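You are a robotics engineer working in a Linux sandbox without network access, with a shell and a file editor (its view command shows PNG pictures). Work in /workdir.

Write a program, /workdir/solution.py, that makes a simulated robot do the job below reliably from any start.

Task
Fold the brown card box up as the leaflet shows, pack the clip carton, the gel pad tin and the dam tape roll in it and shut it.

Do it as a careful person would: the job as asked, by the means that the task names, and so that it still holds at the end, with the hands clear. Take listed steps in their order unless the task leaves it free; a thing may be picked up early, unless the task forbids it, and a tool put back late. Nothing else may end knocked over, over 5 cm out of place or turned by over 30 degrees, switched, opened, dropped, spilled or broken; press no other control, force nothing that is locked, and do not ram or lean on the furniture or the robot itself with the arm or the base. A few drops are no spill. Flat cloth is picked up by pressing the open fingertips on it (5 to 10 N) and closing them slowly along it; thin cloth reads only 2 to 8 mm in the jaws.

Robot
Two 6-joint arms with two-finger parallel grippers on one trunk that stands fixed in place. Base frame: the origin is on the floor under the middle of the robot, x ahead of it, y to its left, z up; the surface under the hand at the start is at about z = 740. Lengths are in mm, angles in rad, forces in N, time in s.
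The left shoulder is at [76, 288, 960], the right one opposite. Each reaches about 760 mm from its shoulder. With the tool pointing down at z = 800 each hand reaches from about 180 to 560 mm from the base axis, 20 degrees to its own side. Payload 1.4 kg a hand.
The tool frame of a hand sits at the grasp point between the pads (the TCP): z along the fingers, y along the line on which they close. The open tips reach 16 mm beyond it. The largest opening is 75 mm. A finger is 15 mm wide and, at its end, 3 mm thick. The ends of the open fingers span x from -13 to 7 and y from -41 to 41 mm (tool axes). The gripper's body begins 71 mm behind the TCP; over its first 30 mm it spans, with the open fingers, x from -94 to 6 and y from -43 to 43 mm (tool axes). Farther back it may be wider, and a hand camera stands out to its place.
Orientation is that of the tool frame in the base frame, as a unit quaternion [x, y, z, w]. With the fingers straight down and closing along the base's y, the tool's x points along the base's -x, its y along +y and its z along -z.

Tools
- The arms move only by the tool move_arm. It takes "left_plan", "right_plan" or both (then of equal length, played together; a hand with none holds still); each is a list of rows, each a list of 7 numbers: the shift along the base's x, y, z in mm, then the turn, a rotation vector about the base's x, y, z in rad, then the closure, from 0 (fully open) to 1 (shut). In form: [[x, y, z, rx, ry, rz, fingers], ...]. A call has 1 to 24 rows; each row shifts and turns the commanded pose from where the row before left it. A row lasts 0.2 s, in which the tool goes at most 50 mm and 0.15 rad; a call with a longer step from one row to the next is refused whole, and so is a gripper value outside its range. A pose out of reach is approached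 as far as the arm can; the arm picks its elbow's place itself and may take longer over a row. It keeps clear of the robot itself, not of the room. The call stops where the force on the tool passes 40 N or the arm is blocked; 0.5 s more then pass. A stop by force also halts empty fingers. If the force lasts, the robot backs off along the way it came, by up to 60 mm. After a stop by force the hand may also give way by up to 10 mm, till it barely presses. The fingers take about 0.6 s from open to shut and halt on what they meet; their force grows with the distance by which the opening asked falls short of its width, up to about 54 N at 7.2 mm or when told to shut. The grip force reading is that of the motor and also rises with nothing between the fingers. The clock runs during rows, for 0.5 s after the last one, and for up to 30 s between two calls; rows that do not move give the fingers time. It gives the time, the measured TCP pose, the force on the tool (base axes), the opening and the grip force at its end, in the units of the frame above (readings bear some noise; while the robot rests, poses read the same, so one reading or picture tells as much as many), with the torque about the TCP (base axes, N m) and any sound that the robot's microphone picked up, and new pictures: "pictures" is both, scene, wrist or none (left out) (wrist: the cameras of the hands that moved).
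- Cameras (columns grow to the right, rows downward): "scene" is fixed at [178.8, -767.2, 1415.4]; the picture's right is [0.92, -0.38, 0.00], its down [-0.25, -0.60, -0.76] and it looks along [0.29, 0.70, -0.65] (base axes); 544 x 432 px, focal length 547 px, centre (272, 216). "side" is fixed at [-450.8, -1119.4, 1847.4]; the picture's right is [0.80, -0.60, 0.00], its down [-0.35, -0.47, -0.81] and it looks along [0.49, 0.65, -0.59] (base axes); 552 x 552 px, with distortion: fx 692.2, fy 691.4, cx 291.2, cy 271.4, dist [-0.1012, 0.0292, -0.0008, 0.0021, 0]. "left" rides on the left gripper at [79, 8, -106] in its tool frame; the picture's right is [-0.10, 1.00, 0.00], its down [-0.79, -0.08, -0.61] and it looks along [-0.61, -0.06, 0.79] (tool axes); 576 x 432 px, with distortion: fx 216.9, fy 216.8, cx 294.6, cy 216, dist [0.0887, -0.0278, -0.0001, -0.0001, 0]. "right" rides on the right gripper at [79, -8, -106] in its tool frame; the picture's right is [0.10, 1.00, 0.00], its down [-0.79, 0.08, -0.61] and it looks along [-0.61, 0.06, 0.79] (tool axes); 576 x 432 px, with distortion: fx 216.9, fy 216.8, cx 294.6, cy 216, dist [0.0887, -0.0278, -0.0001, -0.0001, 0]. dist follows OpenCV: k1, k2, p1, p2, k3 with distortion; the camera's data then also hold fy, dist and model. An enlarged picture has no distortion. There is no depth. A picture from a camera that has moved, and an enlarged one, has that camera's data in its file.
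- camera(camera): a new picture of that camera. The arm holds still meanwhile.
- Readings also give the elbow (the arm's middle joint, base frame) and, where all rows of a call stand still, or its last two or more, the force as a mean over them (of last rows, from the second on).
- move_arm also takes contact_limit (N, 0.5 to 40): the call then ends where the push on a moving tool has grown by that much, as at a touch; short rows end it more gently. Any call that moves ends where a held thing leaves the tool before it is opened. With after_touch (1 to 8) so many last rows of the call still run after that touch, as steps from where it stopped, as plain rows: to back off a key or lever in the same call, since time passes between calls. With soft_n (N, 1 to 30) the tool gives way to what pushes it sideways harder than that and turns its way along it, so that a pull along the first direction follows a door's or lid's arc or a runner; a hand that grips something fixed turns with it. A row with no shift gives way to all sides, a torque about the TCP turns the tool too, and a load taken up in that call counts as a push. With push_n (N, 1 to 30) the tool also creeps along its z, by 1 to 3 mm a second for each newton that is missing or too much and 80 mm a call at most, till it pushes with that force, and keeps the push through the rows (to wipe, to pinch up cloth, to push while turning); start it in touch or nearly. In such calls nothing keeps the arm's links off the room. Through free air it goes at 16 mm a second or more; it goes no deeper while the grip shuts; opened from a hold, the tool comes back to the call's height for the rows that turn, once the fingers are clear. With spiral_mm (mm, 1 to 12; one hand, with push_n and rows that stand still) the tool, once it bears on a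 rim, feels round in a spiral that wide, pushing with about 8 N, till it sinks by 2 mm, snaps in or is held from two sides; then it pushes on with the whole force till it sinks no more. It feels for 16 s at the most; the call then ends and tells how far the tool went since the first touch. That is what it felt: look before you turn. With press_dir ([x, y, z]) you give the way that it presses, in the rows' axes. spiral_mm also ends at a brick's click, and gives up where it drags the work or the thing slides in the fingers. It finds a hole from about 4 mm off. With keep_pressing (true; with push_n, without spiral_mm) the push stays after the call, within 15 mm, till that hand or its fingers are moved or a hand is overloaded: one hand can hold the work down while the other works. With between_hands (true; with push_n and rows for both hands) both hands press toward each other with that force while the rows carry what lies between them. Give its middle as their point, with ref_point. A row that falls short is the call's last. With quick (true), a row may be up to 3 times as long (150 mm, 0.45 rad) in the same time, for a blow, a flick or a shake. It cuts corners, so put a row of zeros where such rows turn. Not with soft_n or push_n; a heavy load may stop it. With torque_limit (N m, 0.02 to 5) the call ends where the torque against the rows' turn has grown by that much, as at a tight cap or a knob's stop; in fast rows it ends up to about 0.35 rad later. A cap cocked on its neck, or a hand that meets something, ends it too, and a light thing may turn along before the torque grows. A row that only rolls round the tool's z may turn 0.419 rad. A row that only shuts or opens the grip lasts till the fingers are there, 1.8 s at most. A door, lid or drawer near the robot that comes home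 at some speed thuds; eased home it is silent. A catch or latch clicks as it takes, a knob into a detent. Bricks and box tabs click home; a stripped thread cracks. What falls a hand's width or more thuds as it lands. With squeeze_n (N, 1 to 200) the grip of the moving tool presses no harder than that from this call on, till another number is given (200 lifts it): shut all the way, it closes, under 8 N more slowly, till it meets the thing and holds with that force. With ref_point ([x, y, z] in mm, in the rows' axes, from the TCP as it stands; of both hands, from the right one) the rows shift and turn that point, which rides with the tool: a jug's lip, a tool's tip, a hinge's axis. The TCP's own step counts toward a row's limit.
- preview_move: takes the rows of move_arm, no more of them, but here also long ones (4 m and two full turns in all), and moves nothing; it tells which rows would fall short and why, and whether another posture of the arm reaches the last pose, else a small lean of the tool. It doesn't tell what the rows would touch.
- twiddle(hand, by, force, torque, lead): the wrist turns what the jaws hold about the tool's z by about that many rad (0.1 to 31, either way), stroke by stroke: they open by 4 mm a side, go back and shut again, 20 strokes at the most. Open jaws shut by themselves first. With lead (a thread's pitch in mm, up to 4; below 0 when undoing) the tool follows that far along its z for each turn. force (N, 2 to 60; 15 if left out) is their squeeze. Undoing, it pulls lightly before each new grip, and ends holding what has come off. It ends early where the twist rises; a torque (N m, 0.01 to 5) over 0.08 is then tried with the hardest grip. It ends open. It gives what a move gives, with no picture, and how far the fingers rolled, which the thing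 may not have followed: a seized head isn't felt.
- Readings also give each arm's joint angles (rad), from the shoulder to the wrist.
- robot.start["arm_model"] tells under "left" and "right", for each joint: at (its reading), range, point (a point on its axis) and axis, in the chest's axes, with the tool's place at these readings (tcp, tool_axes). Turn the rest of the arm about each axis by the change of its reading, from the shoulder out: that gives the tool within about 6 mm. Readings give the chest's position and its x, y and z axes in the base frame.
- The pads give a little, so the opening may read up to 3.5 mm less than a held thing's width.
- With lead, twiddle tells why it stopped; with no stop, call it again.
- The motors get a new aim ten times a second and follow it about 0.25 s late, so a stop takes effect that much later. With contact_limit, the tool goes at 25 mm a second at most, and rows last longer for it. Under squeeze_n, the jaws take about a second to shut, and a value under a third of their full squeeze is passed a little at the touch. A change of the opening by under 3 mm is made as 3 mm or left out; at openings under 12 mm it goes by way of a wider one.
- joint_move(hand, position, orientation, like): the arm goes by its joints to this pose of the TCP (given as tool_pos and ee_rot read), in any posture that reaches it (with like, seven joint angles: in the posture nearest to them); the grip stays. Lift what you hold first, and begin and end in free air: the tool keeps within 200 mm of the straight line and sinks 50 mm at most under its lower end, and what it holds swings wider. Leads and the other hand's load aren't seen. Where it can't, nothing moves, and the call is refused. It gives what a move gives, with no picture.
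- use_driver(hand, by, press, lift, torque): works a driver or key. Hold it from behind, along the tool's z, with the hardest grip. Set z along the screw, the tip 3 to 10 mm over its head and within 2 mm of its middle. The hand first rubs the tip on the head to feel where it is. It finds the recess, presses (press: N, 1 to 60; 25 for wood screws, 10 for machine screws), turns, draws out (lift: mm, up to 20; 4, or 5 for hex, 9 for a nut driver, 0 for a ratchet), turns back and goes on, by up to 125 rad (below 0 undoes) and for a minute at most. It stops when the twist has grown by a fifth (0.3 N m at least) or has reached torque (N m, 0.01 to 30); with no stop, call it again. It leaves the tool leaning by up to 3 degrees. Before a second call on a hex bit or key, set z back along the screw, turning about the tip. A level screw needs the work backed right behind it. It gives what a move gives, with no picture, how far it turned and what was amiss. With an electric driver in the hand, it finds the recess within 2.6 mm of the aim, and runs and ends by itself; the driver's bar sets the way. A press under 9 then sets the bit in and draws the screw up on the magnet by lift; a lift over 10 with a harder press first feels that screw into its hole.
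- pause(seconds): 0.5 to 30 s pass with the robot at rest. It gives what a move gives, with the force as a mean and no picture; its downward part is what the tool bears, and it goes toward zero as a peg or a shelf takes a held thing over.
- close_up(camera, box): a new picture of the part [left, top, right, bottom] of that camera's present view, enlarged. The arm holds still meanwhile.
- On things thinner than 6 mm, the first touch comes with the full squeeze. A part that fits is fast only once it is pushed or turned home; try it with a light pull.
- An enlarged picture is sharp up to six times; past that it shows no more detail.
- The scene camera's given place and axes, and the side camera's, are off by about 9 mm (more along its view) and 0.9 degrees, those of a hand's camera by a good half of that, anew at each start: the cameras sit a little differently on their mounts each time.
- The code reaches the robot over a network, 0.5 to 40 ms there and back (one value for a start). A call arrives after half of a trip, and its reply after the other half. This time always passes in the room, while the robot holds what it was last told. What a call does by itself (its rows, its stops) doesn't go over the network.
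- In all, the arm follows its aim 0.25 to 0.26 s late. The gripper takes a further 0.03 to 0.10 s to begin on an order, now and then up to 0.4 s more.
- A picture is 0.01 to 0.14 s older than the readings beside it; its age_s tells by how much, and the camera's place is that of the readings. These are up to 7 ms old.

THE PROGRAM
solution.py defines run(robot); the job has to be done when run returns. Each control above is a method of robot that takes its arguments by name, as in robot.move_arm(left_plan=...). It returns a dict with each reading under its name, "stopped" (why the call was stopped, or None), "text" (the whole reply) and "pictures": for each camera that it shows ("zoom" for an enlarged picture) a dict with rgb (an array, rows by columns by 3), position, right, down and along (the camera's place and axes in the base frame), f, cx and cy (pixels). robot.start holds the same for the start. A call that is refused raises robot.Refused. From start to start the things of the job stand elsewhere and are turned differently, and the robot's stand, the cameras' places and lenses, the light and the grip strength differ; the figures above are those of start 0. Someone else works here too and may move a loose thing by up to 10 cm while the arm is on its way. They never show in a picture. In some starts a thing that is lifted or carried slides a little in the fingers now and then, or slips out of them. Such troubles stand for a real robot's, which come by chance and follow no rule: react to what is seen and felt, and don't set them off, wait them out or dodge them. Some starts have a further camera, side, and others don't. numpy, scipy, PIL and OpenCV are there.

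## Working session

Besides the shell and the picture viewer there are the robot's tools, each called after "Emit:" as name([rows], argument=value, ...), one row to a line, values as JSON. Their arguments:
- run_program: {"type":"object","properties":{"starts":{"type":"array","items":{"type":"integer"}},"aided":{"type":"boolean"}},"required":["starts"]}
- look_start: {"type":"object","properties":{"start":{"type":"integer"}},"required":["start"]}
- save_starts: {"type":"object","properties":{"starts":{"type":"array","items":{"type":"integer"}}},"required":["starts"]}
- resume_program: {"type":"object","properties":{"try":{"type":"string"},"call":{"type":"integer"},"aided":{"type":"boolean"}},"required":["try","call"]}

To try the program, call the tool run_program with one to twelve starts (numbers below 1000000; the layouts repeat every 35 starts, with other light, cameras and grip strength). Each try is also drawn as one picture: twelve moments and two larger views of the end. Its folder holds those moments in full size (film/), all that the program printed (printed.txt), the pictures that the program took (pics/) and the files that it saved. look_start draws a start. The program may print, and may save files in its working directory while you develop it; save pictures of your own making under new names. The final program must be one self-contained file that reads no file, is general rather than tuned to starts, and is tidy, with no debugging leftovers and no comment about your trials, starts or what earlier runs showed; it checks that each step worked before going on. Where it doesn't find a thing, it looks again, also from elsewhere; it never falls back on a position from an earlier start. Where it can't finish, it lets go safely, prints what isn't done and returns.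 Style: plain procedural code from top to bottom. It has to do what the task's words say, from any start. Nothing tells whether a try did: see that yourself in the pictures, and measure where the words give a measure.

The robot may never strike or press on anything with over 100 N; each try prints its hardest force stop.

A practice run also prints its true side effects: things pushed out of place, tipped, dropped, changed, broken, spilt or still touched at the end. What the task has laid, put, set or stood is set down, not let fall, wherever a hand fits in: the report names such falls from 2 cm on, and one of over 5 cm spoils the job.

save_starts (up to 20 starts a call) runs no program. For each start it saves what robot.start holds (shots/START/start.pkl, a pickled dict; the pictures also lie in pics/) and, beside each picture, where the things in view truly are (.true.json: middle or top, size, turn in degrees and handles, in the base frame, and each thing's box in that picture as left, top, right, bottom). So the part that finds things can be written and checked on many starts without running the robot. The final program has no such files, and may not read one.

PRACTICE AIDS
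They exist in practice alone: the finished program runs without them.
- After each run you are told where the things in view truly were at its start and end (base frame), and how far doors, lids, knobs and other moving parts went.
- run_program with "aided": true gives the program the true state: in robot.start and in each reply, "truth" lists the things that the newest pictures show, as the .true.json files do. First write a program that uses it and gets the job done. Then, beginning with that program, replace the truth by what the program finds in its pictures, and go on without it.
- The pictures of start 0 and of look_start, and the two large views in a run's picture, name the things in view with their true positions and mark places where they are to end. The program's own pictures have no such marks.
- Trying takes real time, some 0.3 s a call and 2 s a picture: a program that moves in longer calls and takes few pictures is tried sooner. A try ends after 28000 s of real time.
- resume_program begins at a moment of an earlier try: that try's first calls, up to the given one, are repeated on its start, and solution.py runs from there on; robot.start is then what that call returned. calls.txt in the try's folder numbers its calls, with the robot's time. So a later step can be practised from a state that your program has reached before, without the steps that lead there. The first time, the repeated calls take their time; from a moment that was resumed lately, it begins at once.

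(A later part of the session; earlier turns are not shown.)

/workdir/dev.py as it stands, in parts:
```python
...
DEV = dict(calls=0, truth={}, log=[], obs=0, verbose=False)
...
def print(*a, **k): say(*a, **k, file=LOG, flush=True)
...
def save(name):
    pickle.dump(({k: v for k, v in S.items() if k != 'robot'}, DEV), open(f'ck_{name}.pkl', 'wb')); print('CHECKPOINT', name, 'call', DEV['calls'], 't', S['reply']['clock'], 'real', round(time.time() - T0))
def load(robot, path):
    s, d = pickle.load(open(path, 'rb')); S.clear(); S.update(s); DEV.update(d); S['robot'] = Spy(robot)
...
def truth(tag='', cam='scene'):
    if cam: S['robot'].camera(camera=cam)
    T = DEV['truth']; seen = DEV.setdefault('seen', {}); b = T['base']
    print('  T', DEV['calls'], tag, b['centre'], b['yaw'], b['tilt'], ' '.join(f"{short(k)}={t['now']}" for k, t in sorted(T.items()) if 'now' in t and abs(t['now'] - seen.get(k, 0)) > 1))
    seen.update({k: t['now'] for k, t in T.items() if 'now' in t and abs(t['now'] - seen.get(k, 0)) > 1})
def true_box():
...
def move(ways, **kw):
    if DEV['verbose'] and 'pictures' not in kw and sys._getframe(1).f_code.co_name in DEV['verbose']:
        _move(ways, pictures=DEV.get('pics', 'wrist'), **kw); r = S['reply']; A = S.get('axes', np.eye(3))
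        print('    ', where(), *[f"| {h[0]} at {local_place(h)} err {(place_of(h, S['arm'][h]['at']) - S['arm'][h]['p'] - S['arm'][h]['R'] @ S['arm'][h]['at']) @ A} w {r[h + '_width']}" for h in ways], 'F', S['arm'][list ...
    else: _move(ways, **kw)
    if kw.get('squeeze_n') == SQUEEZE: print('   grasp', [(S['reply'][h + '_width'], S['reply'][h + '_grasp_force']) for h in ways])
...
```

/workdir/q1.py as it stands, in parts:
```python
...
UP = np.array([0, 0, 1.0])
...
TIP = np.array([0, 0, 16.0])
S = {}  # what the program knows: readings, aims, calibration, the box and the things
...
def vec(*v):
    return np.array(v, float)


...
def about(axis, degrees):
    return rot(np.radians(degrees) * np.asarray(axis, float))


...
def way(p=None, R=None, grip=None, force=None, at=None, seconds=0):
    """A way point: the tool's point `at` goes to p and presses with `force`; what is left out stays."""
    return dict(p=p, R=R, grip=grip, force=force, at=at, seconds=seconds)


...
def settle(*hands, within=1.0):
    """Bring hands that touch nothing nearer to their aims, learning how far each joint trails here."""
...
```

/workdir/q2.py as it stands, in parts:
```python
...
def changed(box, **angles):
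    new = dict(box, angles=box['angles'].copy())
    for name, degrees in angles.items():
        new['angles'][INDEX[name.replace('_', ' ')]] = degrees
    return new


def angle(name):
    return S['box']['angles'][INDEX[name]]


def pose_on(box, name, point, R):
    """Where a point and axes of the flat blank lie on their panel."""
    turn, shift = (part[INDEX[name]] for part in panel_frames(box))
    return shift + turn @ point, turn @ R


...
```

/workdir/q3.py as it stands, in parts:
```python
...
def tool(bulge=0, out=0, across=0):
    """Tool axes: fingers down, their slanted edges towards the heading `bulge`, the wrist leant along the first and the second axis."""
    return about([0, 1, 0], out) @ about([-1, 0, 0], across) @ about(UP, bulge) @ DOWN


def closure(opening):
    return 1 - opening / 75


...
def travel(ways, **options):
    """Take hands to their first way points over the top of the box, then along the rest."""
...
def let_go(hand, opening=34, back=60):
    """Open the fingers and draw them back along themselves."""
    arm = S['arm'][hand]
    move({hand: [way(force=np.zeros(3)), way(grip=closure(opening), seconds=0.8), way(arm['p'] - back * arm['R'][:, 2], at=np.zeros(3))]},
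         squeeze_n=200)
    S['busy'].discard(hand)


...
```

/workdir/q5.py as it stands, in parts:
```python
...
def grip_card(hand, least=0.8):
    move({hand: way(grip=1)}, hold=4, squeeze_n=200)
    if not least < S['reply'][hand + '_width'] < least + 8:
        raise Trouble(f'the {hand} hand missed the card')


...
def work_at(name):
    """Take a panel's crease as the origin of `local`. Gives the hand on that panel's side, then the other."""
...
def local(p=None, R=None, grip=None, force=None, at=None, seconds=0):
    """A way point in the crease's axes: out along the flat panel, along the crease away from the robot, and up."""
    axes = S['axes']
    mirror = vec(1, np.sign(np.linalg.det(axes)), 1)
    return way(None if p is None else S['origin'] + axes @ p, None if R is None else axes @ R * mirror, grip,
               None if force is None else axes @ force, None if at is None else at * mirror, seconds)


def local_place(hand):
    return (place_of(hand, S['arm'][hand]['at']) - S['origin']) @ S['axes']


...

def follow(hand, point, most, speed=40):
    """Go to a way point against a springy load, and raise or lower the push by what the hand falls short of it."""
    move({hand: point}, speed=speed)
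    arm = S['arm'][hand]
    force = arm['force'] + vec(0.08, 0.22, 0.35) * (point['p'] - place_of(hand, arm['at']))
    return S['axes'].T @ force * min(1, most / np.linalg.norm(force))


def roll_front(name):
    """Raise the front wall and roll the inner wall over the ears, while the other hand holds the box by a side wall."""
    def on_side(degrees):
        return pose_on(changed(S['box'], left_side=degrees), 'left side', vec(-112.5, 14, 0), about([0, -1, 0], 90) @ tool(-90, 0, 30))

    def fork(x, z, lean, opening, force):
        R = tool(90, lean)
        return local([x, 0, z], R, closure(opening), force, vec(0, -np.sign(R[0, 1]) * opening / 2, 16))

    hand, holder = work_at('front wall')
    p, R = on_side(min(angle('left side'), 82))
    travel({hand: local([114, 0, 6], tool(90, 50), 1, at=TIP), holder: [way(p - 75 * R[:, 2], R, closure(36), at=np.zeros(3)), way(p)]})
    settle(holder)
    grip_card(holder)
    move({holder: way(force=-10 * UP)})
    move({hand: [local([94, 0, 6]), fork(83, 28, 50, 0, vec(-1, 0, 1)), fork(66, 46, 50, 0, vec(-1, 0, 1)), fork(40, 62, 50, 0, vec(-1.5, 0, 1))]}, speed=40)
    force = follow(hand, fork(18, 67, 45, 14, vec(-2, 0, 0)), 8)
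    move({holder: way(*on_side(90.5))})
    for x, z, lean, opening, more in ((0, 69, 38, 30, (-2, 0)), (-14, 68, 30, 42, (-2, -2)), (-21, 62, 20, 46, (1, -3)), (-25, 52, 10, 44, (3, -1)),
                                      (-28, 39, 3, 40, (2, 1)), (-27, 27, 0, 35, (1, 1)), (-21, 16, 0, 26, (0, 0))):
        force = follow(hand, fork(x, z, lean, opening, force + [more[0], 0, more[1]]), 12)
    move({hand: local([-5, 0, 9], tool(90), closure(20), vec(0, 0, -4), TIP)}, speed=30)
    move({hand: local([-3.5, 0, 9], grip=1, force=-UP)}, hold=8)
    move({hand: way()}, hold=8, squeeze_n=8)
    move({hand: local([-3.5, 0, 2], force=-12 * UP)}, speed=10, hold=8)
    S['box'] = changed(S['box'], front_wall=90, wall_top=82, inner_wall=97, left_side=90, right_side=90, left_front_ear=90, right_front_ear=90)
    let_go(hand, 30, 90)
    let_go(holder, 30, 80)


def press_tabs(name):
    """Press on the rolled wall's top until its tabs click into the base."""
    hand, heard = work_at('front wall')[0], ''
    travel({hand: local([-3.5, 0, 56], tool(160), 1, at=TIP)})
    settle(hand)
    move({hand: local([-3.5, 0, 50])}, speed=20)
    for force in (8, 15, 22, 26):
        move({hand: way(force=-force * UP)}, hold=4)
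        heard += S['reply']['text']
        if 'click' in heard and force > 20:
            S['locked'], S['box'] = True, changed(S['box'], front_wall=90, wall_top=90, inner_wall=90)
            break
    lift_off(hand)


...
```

```bash
cd /workdir && cat runs/066_start12/log.txt | cut -c1-230; echo; cat runs/065_start12/log.txt | cut -c1-230; echo; tail -25 runs/064_start12/log.txt | cut -c1-200; ls runs/066_start12 runs/066_start12/pics | head -60
```

```text
     roll_front:1035 | l at [-85.1 -91.   26.1] err [-2.1 -0.9  0.4] w 1.9 F [  0.   0. -10.] gap 198  T 314  [344.0, 3.0, 742.0] -1.0 0 
     roll_front:1036 | r at [39.3 -0.7 59.2] err [-0.7 -0.7 -2.8] w 0.0 F [-1.5  0.   1. ] gap 123  T 315  [344.0, 6.0, 741.0] 0.0 0 fw=45.5 iw=28.4 ls=82.2 wt=7.9
     follow:1015 | r at [15.2  1.1 66.8] err [-2.8  1.1 -0.2] w 13.8 F [-2.  0.  0.] gap 109  T 316  [344.0, 6.0, 741.0] 0.0 0 fw=69.2 iw=25.0 wt=6.0
     roll_front:1038 | l at [-85.6 -87.6  25.6] err [-2.6 -1.3 -0.4] w 1.9 F [  0.   0. -10.] gap 100  T 317  [344.0, 6.0, 742.0] 0.0 0 ls=91.8
     follow:1015 | r at [-9.9  1.1 76.8] err [-9.9  1.1  7.8] w 30.0 F [-3.4 -0.1  0.1] gap 84  T 318  [344.0, 6.0, 741.0] 0.0 0 fw=87.0
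     follow:1015 | r at [-23.9   0.9  71.9] err [-9.9  0.9  3.9] w 42.4 F [-3.2 -0.1 -4.6] gap 79  T 319  [344.0, 6.0, 741.0] 0.0 0 fw=90.6 iw=36.8 wt=12.3
     follow:1015 | r at [-21.7   0.6  53.4] err [-0.7  0.6 -8.6] w 46.4 F [-0.  -0.2 -9. ] gap 68  T 320  [344.0, 6.0, 741.0] 0.0 0 fw=80.8 iw=84.9 wt=19.3
     follow:1015 | r at [-19.2  -0.3  46.9] err [ 5.8 -0.3 -5.1] w 43.7 F [ 3.1 -0.2 -7. ] gap 48  T 321  [344.0, 6.0, 741.0] 0.0 0 fw=79.1 iw=103.3 rfe=88.4 rs=87.2 wt=17.5
     follow:1015 | r at [-21.5  -0.3  39.2] err [ 6.5 -0.3  0.2] w 40.0 F [ 3.8 -0.2 -4.2] gap 27  T 322  [344.0, 6.0, 741.0] 0.0 0 fw=83.9 iw=116.0 rs=89.4
     follow:1015 | r at [-22.1  -2.7  24.1] err [ 4.9 -2.7 -2.9] w 35.6 F [ 3.4 -0.2 -3.3] gap 15  T 323  [345.0, 5.0, 741.0] -1.0 0 fw=90.0 iw=135.6 rfe=89.6 wt=15.4
     follow:1015 | r at [-22.   -0.5  14.1] err [-1.  -0.5 -1.9] w 26.2 F [ 2.3 -0.  -2.3] gap 14  T 324  [345.0, 3.0, 741.0] -1.0 0 iw=137.0 lfe=90.0 wt=16.9
   STOP 325 roll_front:1042 stopped in row 4 (right hand): the held thing left the tool; the commanded pose is now the measured one []
a move was cut short (stopped in row 4 (right hand): the held thing left the tool; the commanded pose is now the measured one)

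     roll_front:1027 | l at [-84.1 -89.4  25. ] err [-1.1  0.7 -0.8] w 1.9 gap 195  T 316  [346.0, 2.0, 742.0] -1.0 0 ls=81.9
     roll_front:1028 | r at [ 8.1  3.5 90.4] err [-3.9  3.5  2.4] w 19.7 gap 104  T 317  [347.0, 3.0, 741.0] 0.0 0 fw=69.5 iw=29.8 wt=8.2
     roll_front:1029 | l at [-83.9 -85.6  25. ] err [-0.9  0.7 -1. ] w 1.9 gap 94  T 318  [347.0, 3.0, 742.0] 0.0 0 ls=90.7
     roll_front:1030 | r at [-9.7 -6.7 16.1] err [20.3 -6.7 -7.9] w 42.1 gap 23  T 319  [347.0, 3.0, 741.0] 0.0 0 fw=60.6 iw=21.6 wt=2.9
     roll_front:1032 | r at [21.  -6.5 11.8] err [27.  -6.5  3.8] w 32.9 gap 31  T 320  [347.0, 3.0, 741.0] 0.0 0 fw=50.6 iw=31.5 wt=8.8
   STOP 321 roll_front:1033 stopped in row 5 (right hand): the held thing left the tool; the commanded pose is now the measured one []

  T 216  [350.0, 2.0, 742.0] 1.0 0 rbe=83.2 rs=81.8
> 216 fold_ear right back ear
  T 235  [351.0, 2.0, 742.0] 2.0 0 rbe=89.8 rs=83.4
> 235 fold_ear left front ear
  T 255  [351.0, 2.0, 742.0] 1.0 0 lfe=91.3
> 255 fold_ear right front ear
  T 276  [348.0, 2.0, 742.0] -1.0 0 rfe=81.0 rs=80.2
> 276 fold_ear right front ear
  T 295  [348.0, 1.0, 742.0] -1.0 0 fw=1.1 rfe=89.9 rs=83.4
CHECKPOINT ears call 295 t 750.1 real 836
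> 295 pry_up inner wall
  T 308  [349.0, 1.0, 742.0] -1.0 0 fw=-0.5 iw=14.1
> 308 roll_front inner wall
  T 330  [345.0, 3.0, 741.0] 0.0 0 fw=52.0 iw=73.6 lfe=89.6 wt=32.7
> 330 shift_by_side [365.   0.   0.]
  T 340  [363.0, -2.0, 742.0] 1.0 0 fw=47.9
> 340 roll_front inner wall
   STOP 342 roll_front:1024 stopped in row 8 (left hand): the force on the tool passed its limit at 40 N (the readings are from after the stop); the commanded pose is now the measured one []
Trying again: a move was cut short (stopped in row 8 (left hand): the force on the tool passed its limit at 40 N (the readings are from after the stop); the commanded pose is now the measured one)
  T 351  [363.0, -2.0, 742.0] 1.0 0 
> 351 roll_front inner wall
  T 373  [361.0, -3.0, 742.0] 1.0 0 fw=17.0 iw=79.7 rfe=85.1 rs=79.1
> 373 roll_front inner wall
  T 393  [359.0, -2.0, 742.0] 2.0 0 fw=12.9 iw=71.9 rfe=83.9 wt=27.5
GAVE UP the inner wall is not folded
runs/066_start12:
calls.txt
film
film.png
log.txt
pics
printed.txt
solution.py

runs/066_start12/pics:
359_zoom.json
359_zoom.png
365_left.json
365_left.png
366_right.json
366_right.png
367_right.json
367_right.png
368_left.json
368_left.png
369_right.json
369_right.png
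370_right.json
370_right.png
371_right.json
371_right.png
372_right.json
372_right.png
373_right.json
373_right.png
374_right.json
374_right.png
375_right.json
375_right.png
376_right.json
376_right.png
```

```bash
cd /workdir && for r in 043 044 045 046 047 048; do echo == $r; cat runs/${r}_start*/printed.txt | cut -c1-200 | head -40; done; grep -n "def pry" -A22 p*.py | head -80
```

```text
== 043
   (10, 22) | r at [86.7 -3.4 26.5] err [ 0.6 -3.4 -0.5] F [ 3.9  4.7 -3.9] w 0.0 gap 176
[-1. -0.  1.]
  T  [362.0, 5.0, 741.0] 0.0 0 fw=7.3 iw=24.9 lbe=81.7 lfe=83.1 ls=81.9 rbe=78.6 rfe=83.2 rs=82.6 wt=5.3
   (22, 28) | r at [74.5 -2.7 45. ] err [ 1.2 -2.7  0.7] F [ 4.7  4.8 -3.2] w 14.3 gap 166
[-2. -0.  2.]
  T  [362.0, 5.0, 741.0] 0.0 0 fw=17.2 iw=30.5 lbe=81.7 lfe=83.1 ls=81.8 rbe=78.6 rfe=83.2 rs=82.6 wt=9.1
   (42, 38) | r at [47.4 -1.8 66.3] err [ 0.1 -1.8  2.4] F [ 3.7  3.5 -2.5] w 33.8 gap 143
[-2. -0.  1.]
  T  [362.0, 5.0, 741.0] 0.0 0 fw=41.2 iw=30.6 lbe=81.7 lfe=83.1 ls=81.8 rbe=78.6 rfe=83.2 rs=82.6 wt=9.4
   (66, 40) | r at [17.1 -1.1 73.6] err [-0.1 -1.1 -0.1] F [ 3.9  5.2 -3.1] w 39.7 gap 115
[-1. -0.  0.]
  T  [362.0, 5.0, 741.0] 0.0 0 fw=67.2 iw=27.0 lbe=81.7 lfe=84.7 ls=81.2 rbe=78.6 rfe=84.9 rs=81.8 wt=7.4
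   (82, 48) | r at [-7.5 -0.  72.6] err [-0.6 -0.  -1.5] F [ 2. -2. -1.] w 42.7 gap 91
[-1.1  2.6  0.3]
  T  [362.0, 5.0, 741.0] 0.0 0 fw=88.9 iw=23.4 lbe=81.6 lfe=89.4 ls=80.8 rbe=78.6 rfe=89.4 rs=81.3 wt=5.3
   (88, 65) | r at [-18.6   1.1  69. ] err [1.5 1.1 1.3] F [ 5.1 -1.2  0.7] w 42.7 gap 82
[-2.3 -0.6 -3. ]
  T  [362.0, 5.0, 741.0] 0.0 0 fw=93.0 iw=31.7 lbe=81.6 lfe=107.8 ls=80.2 rbe=78.6 rfe=109.1 rs=81.0 wt=11.9
   (88, 90) | r at [-26.1   1.1  61.2] err [0.8 1.1 3.2] F [3.4 0.3 4.4] w 39.7 gap 75
[-1.9 -0.9 -5.5]
  T  [362.0, 5.0, 741.0] 0.0 0 fw=95.2 iw=36.1 lbe=81.6 lfe=118.0 ls=76.7 rbe=78.6 rfe=126.8 rs=79.1 wt=28.2
   (88, 115) | r at [-28.9   0.8  54.8] err [0.2 0.8 9.3] F [ 6.2 -3.  14.1] w 37.0 gap 69
[-1.4 -0.8 -9. ]
  T  [362.0, 5.0, 741.0] 0.0 0 fw=96.2 iw=36.4 lbe=81.6 lfe=121.1 ls=76.6 rbe=78.6 rfe=126.8 rs=77.1 wt=39.5
   (88, 140) | r at [-29.    1.4  54. ] err [-3.9  1.4 20.4] F [ 2.6 -1.3 18. ] w 29.7 gap 35
[ 0.9 -0.6 -9.9]
  T  [362.0, 5.0, 741.0] 0.0 0 fw=95.8 iw=36.3 lbe=81.6 lfe=122.5 ls=77.5 rbe=78.6 rfe=123.7 rs=77.1 wt=41.8
CHECKPOINT rolled call 191 t 426.8
   down | r at [-17.4   2.8  52.6] err [-13.9   2.8  30.6] F [-1.8  2.8 18.9] w 17.8 gap 38
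  T  [362.0, 5.0, 741.0] 0.0 0 fw=95.6 iw=36.4 lbe=81.6 lfe=123.1 ls=78.1 rbe=78.6 rfe=123.9 rs=77.9 wt=43.0
   pinch | r at [-21.    3.7  52.3] err [-17.5   3.7  30.3] F [-1.7  1.  16.5] w 0.0 gap 36
  T  [362.0, 5.0, 741.0] 0.0 0 fw=94.7 iw=32.6 lbe=81.6 lfe=122.9 ls=79.3 rbe=78.6 rfe=123.2 rs=79.2 wt=48.4
  T free [362.0, 5.0, 741.0] 0.0 0 fw=55.1 iw=17.6 lbe=81.6 lfe=83.3 ls=82.1 rbe=78.6 rfe=83.3 rs=82.1 wt=28.4
  T front [362.0, 5.0, 741.0] 0.0 0 fw=55.1 iw=17.6 lbe=81.6 lfe=83.3 ls=82.1? rbe=78.6 rfe=83.3? rs=82.1? wt=28.4
CHECKPOINT front call 201 t 439.8
== 044
   (10, 25) | r at [86.3 -3.4 27.6] err [ 1.1 -3.4 -0.9] F [ 3.7  4.6 -3.9] w 0.0 gap 175
[-1. -0.  1.]
  T  [362.0, 5.0, 741.0] 0.0 0 fw=8.0 iw=24.8 lbe=81.7 lfe=83.1 ls=81.8 rbe=78.6 rfe=83.2 rs=82.6 wt=5.4
   (22, 34) | r at [76.1 -3.4 43.1] err [ 4.  -3.4 -5. ] F [ 4.   3.4 -3.9] w 13.8 gap 168
[-1. -0.  1.]
  T  [362.0, 5.0, 741.0] 0.0 0 fw=15.3 iw=30.2 wt=8.6
   (42, 42) | r at [50.  -1.8 66.1] err [ 3.7 -1.8 -4.2] F [ 3.7  3.  -2.8] w 33.8 gap 146
[-1. -0.  0.]
  T  [362.0, 5.0, 741.0] 0.0 0 fw=37.1 iw=33.3 wt=10.7
   (64, 50) | r at [13.7 -2.6 77.6] err [ 1.8 -2.6 -3.8] F [ 3.7  5.2 -2.8] w 50.0 gap 114
[-1. -0. -1.]
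  T  [362.0, 5.0, 741.0] 0.0 0 fw=68.6 iw=27.9 lfe=85.0 rfe=85.2 rs=81.7 wt=7.9
   (78, 70) | r at [-15.2  -3.2  73.2] err [ 2.1 -3.2 -1. ] F [ 3.9 -1.7  4.5] w 50.0 gap 86
[-1.6  1.  -1.8]
  T  [362.0, 5.0, 741.0] 0.0 0 fw=90.7 lfe=91.4 ls=80.8 rfe=91.5
   (80, 96) | r at [-25.   -2.1  63.5] err [ 1.6 -2.1  3.9] F [ 3.4 -1.7  3.3] w 44.3 gap 78
[-1.5  0.6 -4.3]
  T  [362.0, 5.0, 741.0] 0.0 0 fw=93.7 iw=37.2 lfe=113.9 rfe=115.6 rs=80.5 wt=23.6
   (81, 120) | r at [-29.   -2.2  53.5] err [-1.3 -2.2  8.4] F [ 4.5 -5.5 11. ] w 36.7 gap 71
[-0.6  0.7 -6.7]
  T  [362.0, 5.0, 741.0] 0.0 0 iw=38.5 lfe=111.7 rfe=113.3 wt=45.0
   (83, 140) | r at [-28.7  -1.6  51.5] err [-5.4 -1.6 16.5] F [ 3.4 -3.4 18.3] w 28.1 gap 49
[ 0.8  0.5 -9.2]
  T  [362.0, 5.0, 741.0] 0.0 0 fw=92.9 iw=39.9 ls=82.2 rs=82.2 wt=48.1
CHECKPOINT rolled call 183 t 419.4
   down | r at [-13.1  -1.2  50.2] err [-9.6 -1.2 28.2] F [ 4.  -3.4 13.6] w 18.1 gap 39
  T  [362.0, 5.0, 741.0] 0.0 0 iw=40.9 ls=83.3 rs=83.3 wt=50.1
   pinch | r at [-9.7 -0.7 51.6] err [-6.2 -0.7 29.6] F [ 4.2 -4.1 13.4] w 0.0 gap 39
  T  [362.0, 5.0, 741.0] 0.0 0 fw=91.5 iw=28.7 lfe=101.6 rfe=101.6 wt=56.1
  T free [362.0, 5.0, 741.0] 0.0 0 fw=53.0 iw=20.9 lbe=81.6 lfe=83.3 ls=82.8 rbe=78.6 rfe=83.3 rs=82.6 wt=29.9
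  T front [362.0, 5.0, 741.0] 0.0 0 fw=52.9 iw=20.9 lbe=81.6 lfe=83.3 ls=82.8? rbe=78.6 rfe=83.3? rs=82.6? wt=29.9
CHECKPOINT front call 193 t 432.1
== 045
  T held [356.0, 3.0, 741.0] 1.0 0 iw=6.8 lbe=82.6 lfe=83.0 ls=92.0 lid=1.0? rbe=78.6 rfe=81.7 rs=82.4
CHECKPOINT under call 163 t 401.4
   (85, 29) | r at [93.6  2.  28. ] err [ 8.6  2.  -1. ] F [ 7.1  6.  -1.7] w 0.0 gap 166
  T  [356.0, 5.0, 741.0] 2.0 0 fw=2.1 iw=21.5 lbe=82.6 lfe=83.0 ls=91.9 lid=1.0? rbe=78.6 rfe=81.7 rs=82.4 wt=10.6
   (72, 50) | r at [78.4  2.4 49.1] err [ 6.4  2.4 -0.9] F [ 6.1  6.1 -1.9] w 0.0 gap 149
  T  [356.0, 5.0, 741.0] 2.0 0 fw=8.5 iw=28.0 wt=22.4
   (46, 76) | r at [41.9  0.3 76.6] err [-4.1  0.3  0.6] F [ 0.6  3.5 -2.2] w 0.0 gap 114
  T  [356.0, 5.0, 741.0] 1.0 0 iw=9.3 wt=12.2
   (12, 88) | r at [ 5.2 -1.2 93.1] err [-6.8 -1.2  5.1] F [ 1.3 -0.3 -2.6] w 20.0 gap 88
  T  [356.0, 5.0, 741.0] 1.0 0 
   (-20, 84) | r at [-25.5  -2.   86.4] err [-5.5 -2.   2.4] F [ 2.5 -5.7 -0.3] w 44.6 gap 73
  T  [356.0, 5.0, 741.0] 1.0 0 
   (-34, 72) | r at [-39.1  -2.7  71.1] err [-5.1 -2.7 -0.9] F [ 4.1 -6.1  0.8] w 59.7 gap 64
  T  [356.0, 5.0, 741.0] 1.0 0 
   (-39, 55) | r at [-32.5  -5.4  48.2] err [ 6.5 -5.4 -6.8] F [ 4.  -5.6  0.2] w 59.7 gap 40
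  T  [356.0, 5.0, 741.0] 1.0 0 
   (-37, 38) | r at [-26.4  -5.5  31. ] err [10.6 -5.5 -7. ] F [ 4.7 -6.3  0.9] w 56.7 gap 26
  T  [356.0, 5.0, 741.0] 1.0 0 
   (-30, 24) | r at [-13.6  -8.1  16.6] err [16.4 -8.1 -7.4] F [ 3.  -4.9  2.3] w 41.9 gap 23
  T  [356.0, 5.0, 741.0] 1.0 0 
CHECKPOINT rolled call 181 t 416.4
   down | r at [ 2.   1.7 12.7] err [ 5.5  1.7 -5.3] F [-1.8  0.5  2.2] w 20.2 gap 22
  T  [356.0, 5.0, 741.0] 1.0 0 
   pinch | r at [ 1.8  1.9 12.7] err [ 5.3  1.9 -5.3] F [-2.7  3.4  3.2] w 0.0 gap 22
  T  [356.0, 5.0, 741.0] 1.0 0 rfe=86.4
  T free [356.0, 4.0, 741.0] 1.0 0 iw=9.3 lbe=82.6 lfe=83.4 ls=92.0 lid=1.0? rbe=78.6 rfe=83.3 rs=82.4 wt=12.2
  T front [359.0, 4.0, 741.0] 1.0 0 iw=9.3 lbe=82.6 lfe=83.2 ls=82.8? rbe=78.6 rfe=83.2? rs=82.3? wt=12.2
CHECKPOINT front call 192 t 428.6
== 046
  T held [358.0, 6.0, 742.0] 1.0 0 iw=6.6 lbe=82.5 lfe=82.9 ls=81.6 lid=1.0? rbe=78.6 rfe=83.0 rs=82.5
CHECKPOINT under call 167 t 405.8
   (85, 29) | r at [88.9  0.7 29.5] err [3.9 0.7 0.5] F [ 5.9  4.7 -2.5] w 0.0 gap 168
  T  [358.0, 10.0, 741.0] 3.0 0 fw=7.0 iw=17.6 lbe=82.5 lfe=82.9 ls=81.5 lid=1.0? rbe=78.6 rfe=83.0 rs=82.5 wt=7.8
   (72, 50) | r at [73.5 -1.7 48.4] err [ 1.5 -1.7 -1.6] F [ 3.6  5.  -4.2] w 0.0 gap 151
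  T  [358.0, 10.0, 742.0] 3.0 0 fw=18.7 iw=20.8 wt=10.8
   (46, 76) | r at [45.7 -1.4 75.2] err [-0.3 -1.4 -0.8] F [ 2.3  3.6 -3.4] w 0.0 gap 125
  T  [358.0, 10.0, 742.0] 3.0 0 fw=45.4 iw=18.1 wt=9.0
   (12, 88) | r at [ 8.4  1.3 91.1] err [-3.6  1.3  3.1] F [ 2.1 -1.1 -3.7] w 20.0 gap 94
  T  [358.0, 10.0, 742.0] 3.0 0 fw=72.2 iw=17.1 lfe=88.8 ls=90.7 rfe=85.9 rs=81.4 wt=7.9
   (-20, 84) | r at [-23.2  -2.9  89.6] err [-3.2 -2.9  5.6] F [ 2.6 -5.9  1.5] w 45.1 gap 75
  T  [358.0, 10.0, 741.0] 3.0 0 fw=90.5 iw=18.1 lfe=90.0 rfe=91.0 wt=9.0
   (-34, 72) | r at [-41.2  -2.6  79.4] err [-7.2 -2.6  7.4] F [ 4.3 -6.3  3.4] w 59.9 gap 66
  T  [358.0, 10.0, 741.0] 3.0 0 iw=26.1 rfe=93.0 wt=26.7
   (-39, 55) | r at [-49.9  -1.9  61.4] err [-10.9  -1.9   6.4] F [ 3.1 -6.6  4.4] w 60.2 gap 34
  T  [358.0, 10.0, 741.0] 3.0 0 iw=27.4 rfe=96.8 wt=49.9
   (-37, 38) | r at [-45.2  -1.8  41.4] err [-8.2 -1.8  3.4] F [ 2.1 -5.6  4.4] w 57.2 gap 17
  T  [358.0, 10.0, 741.0] 3.0 0 fw=85.2 iw=28.9 rfe=89.1 rs=87.4 wt=78.8
   (-30, 24) | r at [-36.6  -1.5  29.2] err [-6.6 -1.5  5.2] F [ 2.1 -5.4  5. ] w 42.1 gap 10
  T  [358.0, 9.0, 741.0] 2.0 0 fw=86.3 iw=38.7 rs=89.7 wt=88.3
CHECKPOINT rolled call 186 t 422.2
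   down | r at [-10.1  -0.4  24.7] err [-6.6 -0.4  6.7] F [-3.1  0.6  7. ] w 20.5 gap 15
  T  [359.0, 8.0, 741.0] 2.0 0 fw=89.9 iw=55.5 wt=98.0
   pinch | r at [-8.8 -0.3 24.3] err [-5.3 -0.3  6.3] F [-1.8  0.5  7.2] w 16.7 gap 16
  T  [359.0, 8.0, 741.0] 2.0 0 fw=89.0 iw=65.1 wt=94.6
  T free [359.0, 8.0, 741.0] 2.0 0 fw=50.4 iw=33.2 lbe=82.5 lfe=87.8 ls=90.7 lid=1.0? rbe=78.6 rfe=83.3 rs=82.6 wt=52.8
  T front [362.0, 7.0, 741.0] 2.0 0 fw=50.0 iw=33.2 lbe=82.5 lfe=83.3 ls=82.8? rbe=78.6 rfe=83.2? rs=82.5? wt=52.8
CHECKPOINT front call 197 t 434.8
== 047
   down | r at [-14.6  -0.8  11.5] err [-6.6 -0.8 -0.5] F [-3.3 -0.5  5.7] w 36.2 gap 10
  T  [358.0, 8.0, 741.0] 2.0 0 fw=88.5 iw=50.0 wt=97.4
   down | r at [-12.7   0.3   4.7] err [-6.7  0.3  0.7] F [-3.  -1.3  6.9] w 25.9 gap 14
  T  [358.0, 8.0, 741.0] 2.0 0 iw=61.9
   pinch | r at [-4.6  0.9  5.6] err [-1.1  0.9  1.6] F [-3.6  3.4  1.5] w 8.4 gap 19
  T  [359.0, 7.0, 741.0] 2.0 0 fw=89.9 iw=108.6 rs=88.4 wt=71.7
clock: 427.5
left_tool_pos: [274.8, 18.0, 764.3]
left_ee_rot: [0.683, 0.684, -0.194, 0.163]
left_ft_force: [-3.1, 1.6, 11.4]
left_mean force: [-2.52, 2.29, 11.67]
left_wrist_torque: [-0.1, -0.13, 0.07]
left_width: 1.9
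left_grasp_force: 58.7
left_joint angles: [0.82, 0.473, 0.0, 2.224, 0.084, 1.197, -0.679]
left_elbow: [156.0, 197.0, 1194.9]
right_tool_pos: [360.2, -57.1, 764.9]
right_ee_rot: [-0.043, 0.999, 0.009, 0.001]
right_ft_force: [3.3, 3.7, 1.5]
right_mean force: [3.91, 4.01, 2.06]
right_wrist_torque: [-0.2, 0.17, 0.0]
right_width: 8.4
right_grasp_force: 59.2
right_joint angles: [0.616, 0.803, 0.0, 1.588, 0.742, 1.557, 0.531]
right_elbow: [231.0, -178.9, 1142.8]
right joints allow a turn about the tool's z of: [0.873, -1.222]
chest position: [0.1, -0.0, 960.1]
chest axes: [[1.0, 0.0, 0.0001], [0.0, 1.0, -0.0001], [-0.0001, 0.0001, 1.0]]
  T free [359.0, 7.0, 741.0] 2.0 0 fw=50.8 iw=59.0 lbe=82.4 lfe=87.6 ls=90.5 lid=1.0? rbe=78.6 rfe=83.3 rs=82.6 wt=51.9
  T front [362.0, 7.0, 741.0] 2.0 0 fw=50.5 iw=58.9 lbe=82.4 lfe=83.3 ls=82.8? rbe=78.6 rfe=83.2? rs=82.5? wt=51.8
CHECKPOINT front call 199 t 435.8
== 048
   down | r at [-12.   -0.5   4.8] err [-6.  -0.5 -3.2] F [-2.2 -0.2  5.2] w 26.5 gap 15
  T  [358.0, 8.0, 741.0] 2.0 0 fw=88.8 iw=61.6 wt=97.3
   pinch | r at [-4.4 -0.2  6.3] err [-0.9 -0.2 -2.7] F [-1.5  0.8 -2.1] w 8.4 gap 19
  T  [359.0, 7.0, 742.0] 2.0 0 fw=90.0 iw=109.5 rs=88.3 wt=70.7
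CHECKPOINT pinched call 191 t 427.2
   25 | r at [-4.1  0.2  6.4] err [-0.6  0.2 -2.6] F [-2.2  2.6 -1.8] w 8.6 gap 20
25.4
  T  [359.0, 7.0, 742.0] 2.0 0 
   14 | r at [-4.2 -0.1  6.4] err [-0.7 -0.1 -2.6] F [-2.2  0.7 -1.5] w 8.9 gap 19
14.0
  T  [359.0, 7.0, 742.0] 2.0 0 
   8 | r at [-4.   0.3  6.4] err [-0.5  0.3 -2.6] F [-3.5  3.  -1.4] w 9.2 gap 19
7.2
  T  [359.0, 7.0, 742.0] 2.0 0 
   5 | r at [-4.   0.3  6.4] err [-0.5  0.3 -2.6] F [-3.2  1.8 -2.2] w 9.2 gap 19
7.0
  T  [359.0, 7.0, 742.0] 2.0 0 
   drag | r at [-3.7 -0.4  0.1] err [-0.2 -0.4 -1.9] F [ 1.2 -0.7 11.8] w 9.2 gap 21
  T  [359.0, 6.0, 741.0] 2.0 0 iw=100.8 wt=79.6
  T free [359.0, 6.0, 741.0] 2.0 0 fw=89.5 iw=99.8 lbe=82.4 lfe=89.6 ls=90.7 lid=1.0? rbe=78.6 rfe=89.6 rs=88.7 wt=79.2
p4.py:5:def pry_up(hand, width, along):
p4.py-6-    """Raise a flat panel's edge: one fingertip bears just inside the crease, the other nips the edge and rolls over it."""
p4.py-7-    R, opening, inward = tool(90, 4, -18), width + 13, vec(-1, 0, 0)
p4.py-8-    travel({hand: local([-7.5, along, 9], R, closure(opening), at=pad_corner(R, opening, inward))})
p4.py-9-    settle(hand)
p4.py-10-    move({hand: [local([-7.5, along, 1.5]), local(force=-20 * UP)]}, speed=30)
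p4.py-11-    move({hand: local(grip=1)}, hold=6, squeeze_n=12)
p4.py-12-    move({hand: local([-7.5, along, 1.5], tool(90, -38, -18), at=pad_corner(R, S['reply'][hand + '_width'], inward))}, turn=0.4, hold=12)
p4.py-13-    move({hand: local([-7.5, along, 1.5], tool(90, -22, -18))}, turn=0.4)
p4.py-14-    move({hand: local([-7.5, along, 1.5], grip=closure(70), at=pad_corner(R, 70, inward), force=-3 * UP, seconds=0.8)}, squeeze_n=200)
p4.py-15-    move({hand: [local(force=np.zeros(3)), local([-7.5, along, 80])]})
p4.py-16-
p4.py-17-
p4.py-18-def hold_down(hand, place, lean=40):
p4.py-19-    """Press the card onto the table with both fingertips."""
p4.py-20-    travel({hand: local(place + 12 * UP, tool(0, -lean), closure(20), at=TIP)})
p4.py-21-    move({hand: [local(place + 4 * UP), local(force=-18 * UP)]}, speed=40)
p4.py-22-
p4.py-23-
p4.py-24-def lift_off(hand):
p4.py-25-    move({hand: [way(force=np.zeros(3)), way(place_of(hand) + 100 * UP, at=TIP)]})
p4.py-26-
p4.py-27-
```

```bash
cd /workdir && sed -n '338,345p' runs/064_start12/calls.txt | cut -c1-700; ls runs/064_start12/film; cat runs/064_start12/printed.txt | tail -5; ls -d runs/04[3-8]*
```

```text
338 851.7 s close_up
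339 851.7 s close_up
340 851.8 s close_up
341 857.4 s move_arm
342 859.6 s move_arm
343 862.5 s move_arm
344 863.2 s joint_move
345 866.1 s move_arm
00_0s.png
01_43s.png
02_97s.png
03_156s.png
04_220s.png
05_332s.png
06_470s.png
07_580s.png
08_685s.png
09_781s.png
10_874s.png
11_969s.png
GAVE UP the inner wall is not folded
runs/043_start12
runs/044_start12
runs/045_start12
runs/046_start12
runs/047_start12
runs/048_start12
```

```bash
cd /workdir && python - <<'EOF'
s=open('q5.py').read()
a=s.index('def follow('); b=s.index('def press_tabs(')
new='''def roll_front(name):
    """Raise the front wall and roll the inner wall over the ears, while the other hand holds the box by a side wall.

    The inner finger draws outward along the inner wall as it presses, so that the wall's top bends first.
    The outer finger keeps the front wall up, and the inner one from going too far."""
    def on_side(degrees):
        return pose_on(changed(S['box'], left_side=degrees), 'left side', vec(-112.5, 14, 0), about([0, -1, 0], 90) @ tool(-90, 0, 30))

    def fork(x, z, lean, opening, inward, down):
        R, slid = tool(90, lean), local_place(holder)[0] - held
        return local([x + slid, 0, z], R, closure(opening), vec(-inward, 0, -down), vec(0, -np.sign(R[0, 1]) * opening / 2, 16))

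    hand, holder = work_at('front wall')
    p, R = on_side(min(angle('left side'), 82))
    travel({hand: local([114, 0, 6], tool(90, 50), 1, at=TIP), holder: [way(p - 75 * R[:, 2], R, closure(36), at=np.zeros(3)), way(p)]})
    settle(holder)
    grip_card(holder)
    held = local_place(holder)[0]
    move({holder: way(force=-14 * UP)})
    move({hand: [local([94, 0, 6]), fork(83, 28, 50, 0, 1, -1), fork(66, 46, 50, 0, 1, -1), fork(40, 56, 50, 0, 1.5, -1), fork(19, 56, 50, 0, 2, 0)]}, speed=40)
    move({holder: way(*on_side(90.5))})
    down = 0
    for x, z, lean, opening, more in ((2, 57, 48, 0, 0), (-5, 65, 45, 14, 0), (-12, 64, 42, 22, 3), (-20, 60, 33, 28, 2), (-28, 52, 20, 33, 0),
                                      (-32, 40, 8, 35, 0), (-29, 28, 0, 31, 0), (-22, 18, 0, 24, 0), (-15, 11, 0, 17, 0)):
        move({hand: fork(x, z, lean, opening, 3.5, down + more)}, speed=30)
        down = np.clip(down + more + 0.3 * (local_place(hand)[2] - z), -3, 10)
    move({hand: fork(-7, 9, 0, 8, 2, 1)}, hold=4)
    move({hand: way(grip=1)}, hold=6)
    move({hand: way()}, hold=8, squeeze_n=8)
    move({hand: fork(-7, 2, 0, 8, 2, 12) | dict(grip=1)}, speed=10, hold=8)
    S['box'] = changed(S['box'], front_wall=90, wall_top=82, inner_wall=97, left_side=90, right_side=90, left_front_ear=90, right_front_ear=90)
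    let_go(hand, 30, 90)
    let_go(holder, 30, 80)


'''
open('q5.py','w').write(s[:a]+new+s[b:])
EOF
cat > x.py <<'EOF'
def run(robot):
    load(robot,'/workdir/runs/064_start12/ck_308.pkl'); DEV['verbose']=['roll_front','press_tabs']
    try:
        roll_front('inner wall'); truth(); S['box'] = true_box(); S['box']['p'] += DEV['off']; save('rolled'); press_tabs('wall top'); truth()
    except Trouble as e: print(e)
EOF
./mk.sh q1.py q2.py q3.py q4.py q5.py q6.py dev.py aid.py x.py; python --version
```

```text
Python 3.13.15
```

Emit:
resume_program(try="064_start12", call=308, aided=true)

```text
start 12: the program ran to its end; ended at 811 s after 16 calls; force stops 0; side effects: kit box front is still touched; kit box inner is still touched; kit box left side is still touched; picture: runs/067_start12/film.png
truly, at the start (base frame, mm): brown card box middle [316.0, -39.0, 741.0], turned -86.0 degrees; clip carton middle [433.0, -305.0, 750.0], turned 31.0 degrees; brown card box inside top [318.0, -39.0, 743.0], turned -86.0 degrees; gel pad tin middle [323.0, -341.0, 749.0], turned -97.0 degrees; dam tape roll middle [405.0, 160.0, 749.0], turned -166.0 degrees; brown card box left side middle [308.0, 72.0, 741.0], turned to 0.0 degrees (shut 90.0, open 0.0); brown card box left front ear middle [214.0, 65.0, 741.0], turned to -0.0 degrees (shut 90.0, open 0.0); brown card box front wall middle [223.0, -46.0, 741.0], turned to -0.0 degrees (shut 90.0, open 0.0); brown card box wall top middle [195.0, -48.0, 741.0], turned to -0.0 degrees (shut 90.0, open 0.0); brown card box inner wall middle [168.0, -50.0, 741.0], turned to -0.0 degrees (shut 90.0, open 0.0); brown card box left back ear middle [401.0, 78.0, 741.0], turned to 0.0 degrees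 (shut 90.0, open 0.0); brown card box back wall middle [410.0, -33.0, 741.0], turned to -0.0 degrees (shut 90.0, open 0.0); brown card box right side middle [324.0, -150.0, 741.0], turned to 0.0 degrees (shut 90.0, open 0.0); brown card box right front ear middle [229.0, -157.0, 741.0], turned to -0.0 degrees (shut 90.0, open 0.0); brown card box left lid wing middle [494.0, 74.0, 741.0], turned to 0.0 degrees (shut 90.0, open 0.0); brown card box right back ear middle [417.0, -143.0, 741.0], turned to 0.0 degrees (shut 90.0, open 0.0)
truly, at the end (base frame, mm): brown card box middle [347.0, 6.0, 741.0], turned 1.0 degrees; clip carton middle [403.0, -409.0, 750.0], turned 30.0 degrees; brown card box inside top [347.0, 8.0, 743.0], turned 1.0 degrees; gel pad tin middle [296.0, -407.0, 749.0], turned -97.0 degrees; dam tape roll middle [401.0, 348.0, 749.0], turned -165.0 degrees; brown card box inner wall middle [347.0, -50.0, 771.0], turned to 103.2 degrees (shut 90.0, open 0.0); brown card box front wall middle [348.0, -63.0, 766.0], turned to 90.3 degrees (shut 90.0, open 0.0); brown card box left side middle [261.0, 5.0, 766.0], turned to 91.1 degrees (shut 90.0, open 0.0); brown card box wall top middle [348.0, -60.0, 792.0], turned to 58.0 degrees (shut 90.0, open 0.0); brown card box left front ear middle [291.0, -60.0, 765.0], turned to 91.3 degrees (shut 90.0, open 0.0); brown card box left back ear middle [287.0, 71.0, 765.0], turned to 89.9 degrees (shut 90.0, open 0.0); brown card box right front ear middle [406.0, -58.0, 767.0], turned to 91.2 degrees (shut 90.0, open 0.0); brown card box right side middle [434.0, 7.0, 766.0], turned to 87.3 degrees (shut 90.0, open 0.0); brown card box back wall middle [345.0, 100.0, 742.0], turned to 0.1 degrees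 (shut 90.0, open 0.0); brown card box right back ear middle [406.0, 73.0, 767.0], turned to 89.4 degrees (shut 90.0, open 0.0); brown card box left lid wing middle [244.0, 190.0, 742.0], turned to 0.3 degrees (shut 90.0, open 0.0)
truly, parts that move: brown card box left side turns from 90 (shut) to 0 (open) degrees: 0 at the start, 0 to 91.1 on the way, 91.1 at the end; brown card box left front ear turns from 90 (shut) to 0 (open) degrees: -0 at the start, -0 to 111.6 on the way, 91.3 at the end; brown card box front wall turns from 90 (shut) to 0 (open) degrees: -0 at the start, -0.5 to 91.4 on the way, 90.3 at the end; brown card box wall top turns from 90 (shut) to 0 (open) degrees: -0 at the start, -1 to 59.9 on the way, 58 at the end; brown card box inner wall turns from 90 (shut) to 0 (open) degrees: -0 at the start, -0 to 103.2 on the way, 103.2 at the end; brown card box left back ear turns from 90 (shut) to 0 (open) degrees: 0 at the start, 0 to 89.9 on the way, 89.9 at the end; brown card box back wall turns from 90 (shut) to 0 (open) degrees: -0 at the start, -0 to 0.3 on the way, 0.1 at the end; brown card box right side turns from 90 (shut) to 0 (open) degrees: 0 at the start, 0 to 87.3 on the way, 87.3 at the end
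```

```bash
cd /workdir && cat runs/067_start12/log.txt | cut -c1-230
```

```text
     roll_front:1031 | l at [-83.8 -89.8  25.7] err [-0.8  0.3 -0. ] w 1.9 F [  0.   0. -14.] gap 196  T 314  [346.0, 1.0, 742.0] -1.0 0 ls=81.5
     roll_front:1032 | r at [16.8 -1.5 54.3] err [-1.2 -1.5 -1.7] w 0.0 F [-2.  0.  0.] gap 105  T 315  [346.0, 3.0, 741.0] 0.0 0 fw=72.5 iw=19.8 wt=3.6
     roll_front:1033 | l at [-84.  -86.4  25.5] err [-1.  -0.1 -0.5] w 1.9 F [  0.   0. -14.] gap 96  T 316  [346.0, 3.0, 742.0] 0.0 0 ls=90.7
     roll_front:1037 | r at [-1.4 -0.6 55.5] err [-2.2 -0.6 -1.5] w 0.0 F [-3.5 -0.   0. ] gap 82  T 317  [346.0, 4.0, 741.0] 0.0 0 fw=90.6 rfe=91.6
     roll_front:1037 | r at [-7.5  0.8 63.8] err [-1.3  0.8 -1.2] w 13.8 F [-3.5 -0.   0.5] gap 81  T 318  [346.0, 5.0, 741.0] 1.0 0 iw=22.1 lfe=96.0 rfe=93.3 wt=6.4
     roll_front:1037 | r at [-13.1   0.6  64. ] err [0.6 0.6 0. ] w 21.6 F [-3.5 -0.  -2.2] gap 80  T 319  [347.0, 5.0, 741.0] 1.0 0 iw=30.6 lfe=105.3 rfe=98.3 wt=12.3
     roll_front:1037 | r at [-19.    0.5  60.1] err [2.8 0.5 0.1] w 27.8 F [-3.5 -0.  -4.2] gap 78  T 320  [347.0, 6.0, 741.0] 1.0 0 iw=34.5 lfe=111.6 rfe=101.0 wt=30.7
     roll_front:1037 | r at [-34.7   1.   53.1] err [-5.   1.   1.1] w 33.5 F [-3.5 -0.  -4.2] gap 52  T 321  [347.0, 6.0, 741.0] 1.0 0 rfe=99.8 wt=54.0
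     roll_front:1037 | r at [-37.9   1.3  48.6] err [-4.2  1.3  8.6] w 33.2 F [-3.5 -0.  -4.6] gap 25  T 322  [347.0, 6.0, 741.0] 1.0 0 iw=45.9 lfe=108.4 wt=52.2
     roll_front:1037 | r at [-34.2  -0.   24.5] err [-3.4 -0.  -3.5] w 30.8 F [-3.5 -0.  -7.1] gap 5  T 323  [347.0, 6.0, 741.0] 1.0 0 iw=81.7 lfe=93.1 rfe=92.9 rs=86.6 wt=59.9
   STOP 324 roll_front:1037 stopped in row 3 (right hand): the held thing left the tool; the commanded pose is now the measured one []
a move was cut short (stopped in row 3 (right hand): the held thing left the tool; the commanded pose is now the measured one)
```

```bash
cd /workdir && ls runs/067_start12/pics runs/067_start12/film; python - <<'EOF'
import cv2,glob,numpy as np
fs=sorted(glob.glob('runs/067_start12/pics/*.png'))[-6:]
ims=[cv2.imread(f)[0:432,60:560] for f in fs]
cv2.imwrite('pics/s.png',np.vstack([np.hstack(ims[:3]),np.hstack(ims[3:])]))
EOF
```

```text
runs/067_start12/film:
00_781s.png
01_781s.png
02_781s.png
03_781s.png
04_781s.png
05_781s.png
06_811s.png
07_811s.png
08_811s.png
09_811s.png
10_811s.png
11_811s.png

runs/067_start12/pics:
359_zoom.json
359_zoom.png
365_left.json
365_left.png
366_right.json
366_right.png
367_left.json
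367_left.png
368_right.json
368_right.png
369_right.json
369_right.png
370_right.json
370_right.png
371_right.json
371_right.png
372_right.json
372_right.png
373_right.json
373_right.png
374_right.json
374_right.png
375_right.json
375_right.png
```

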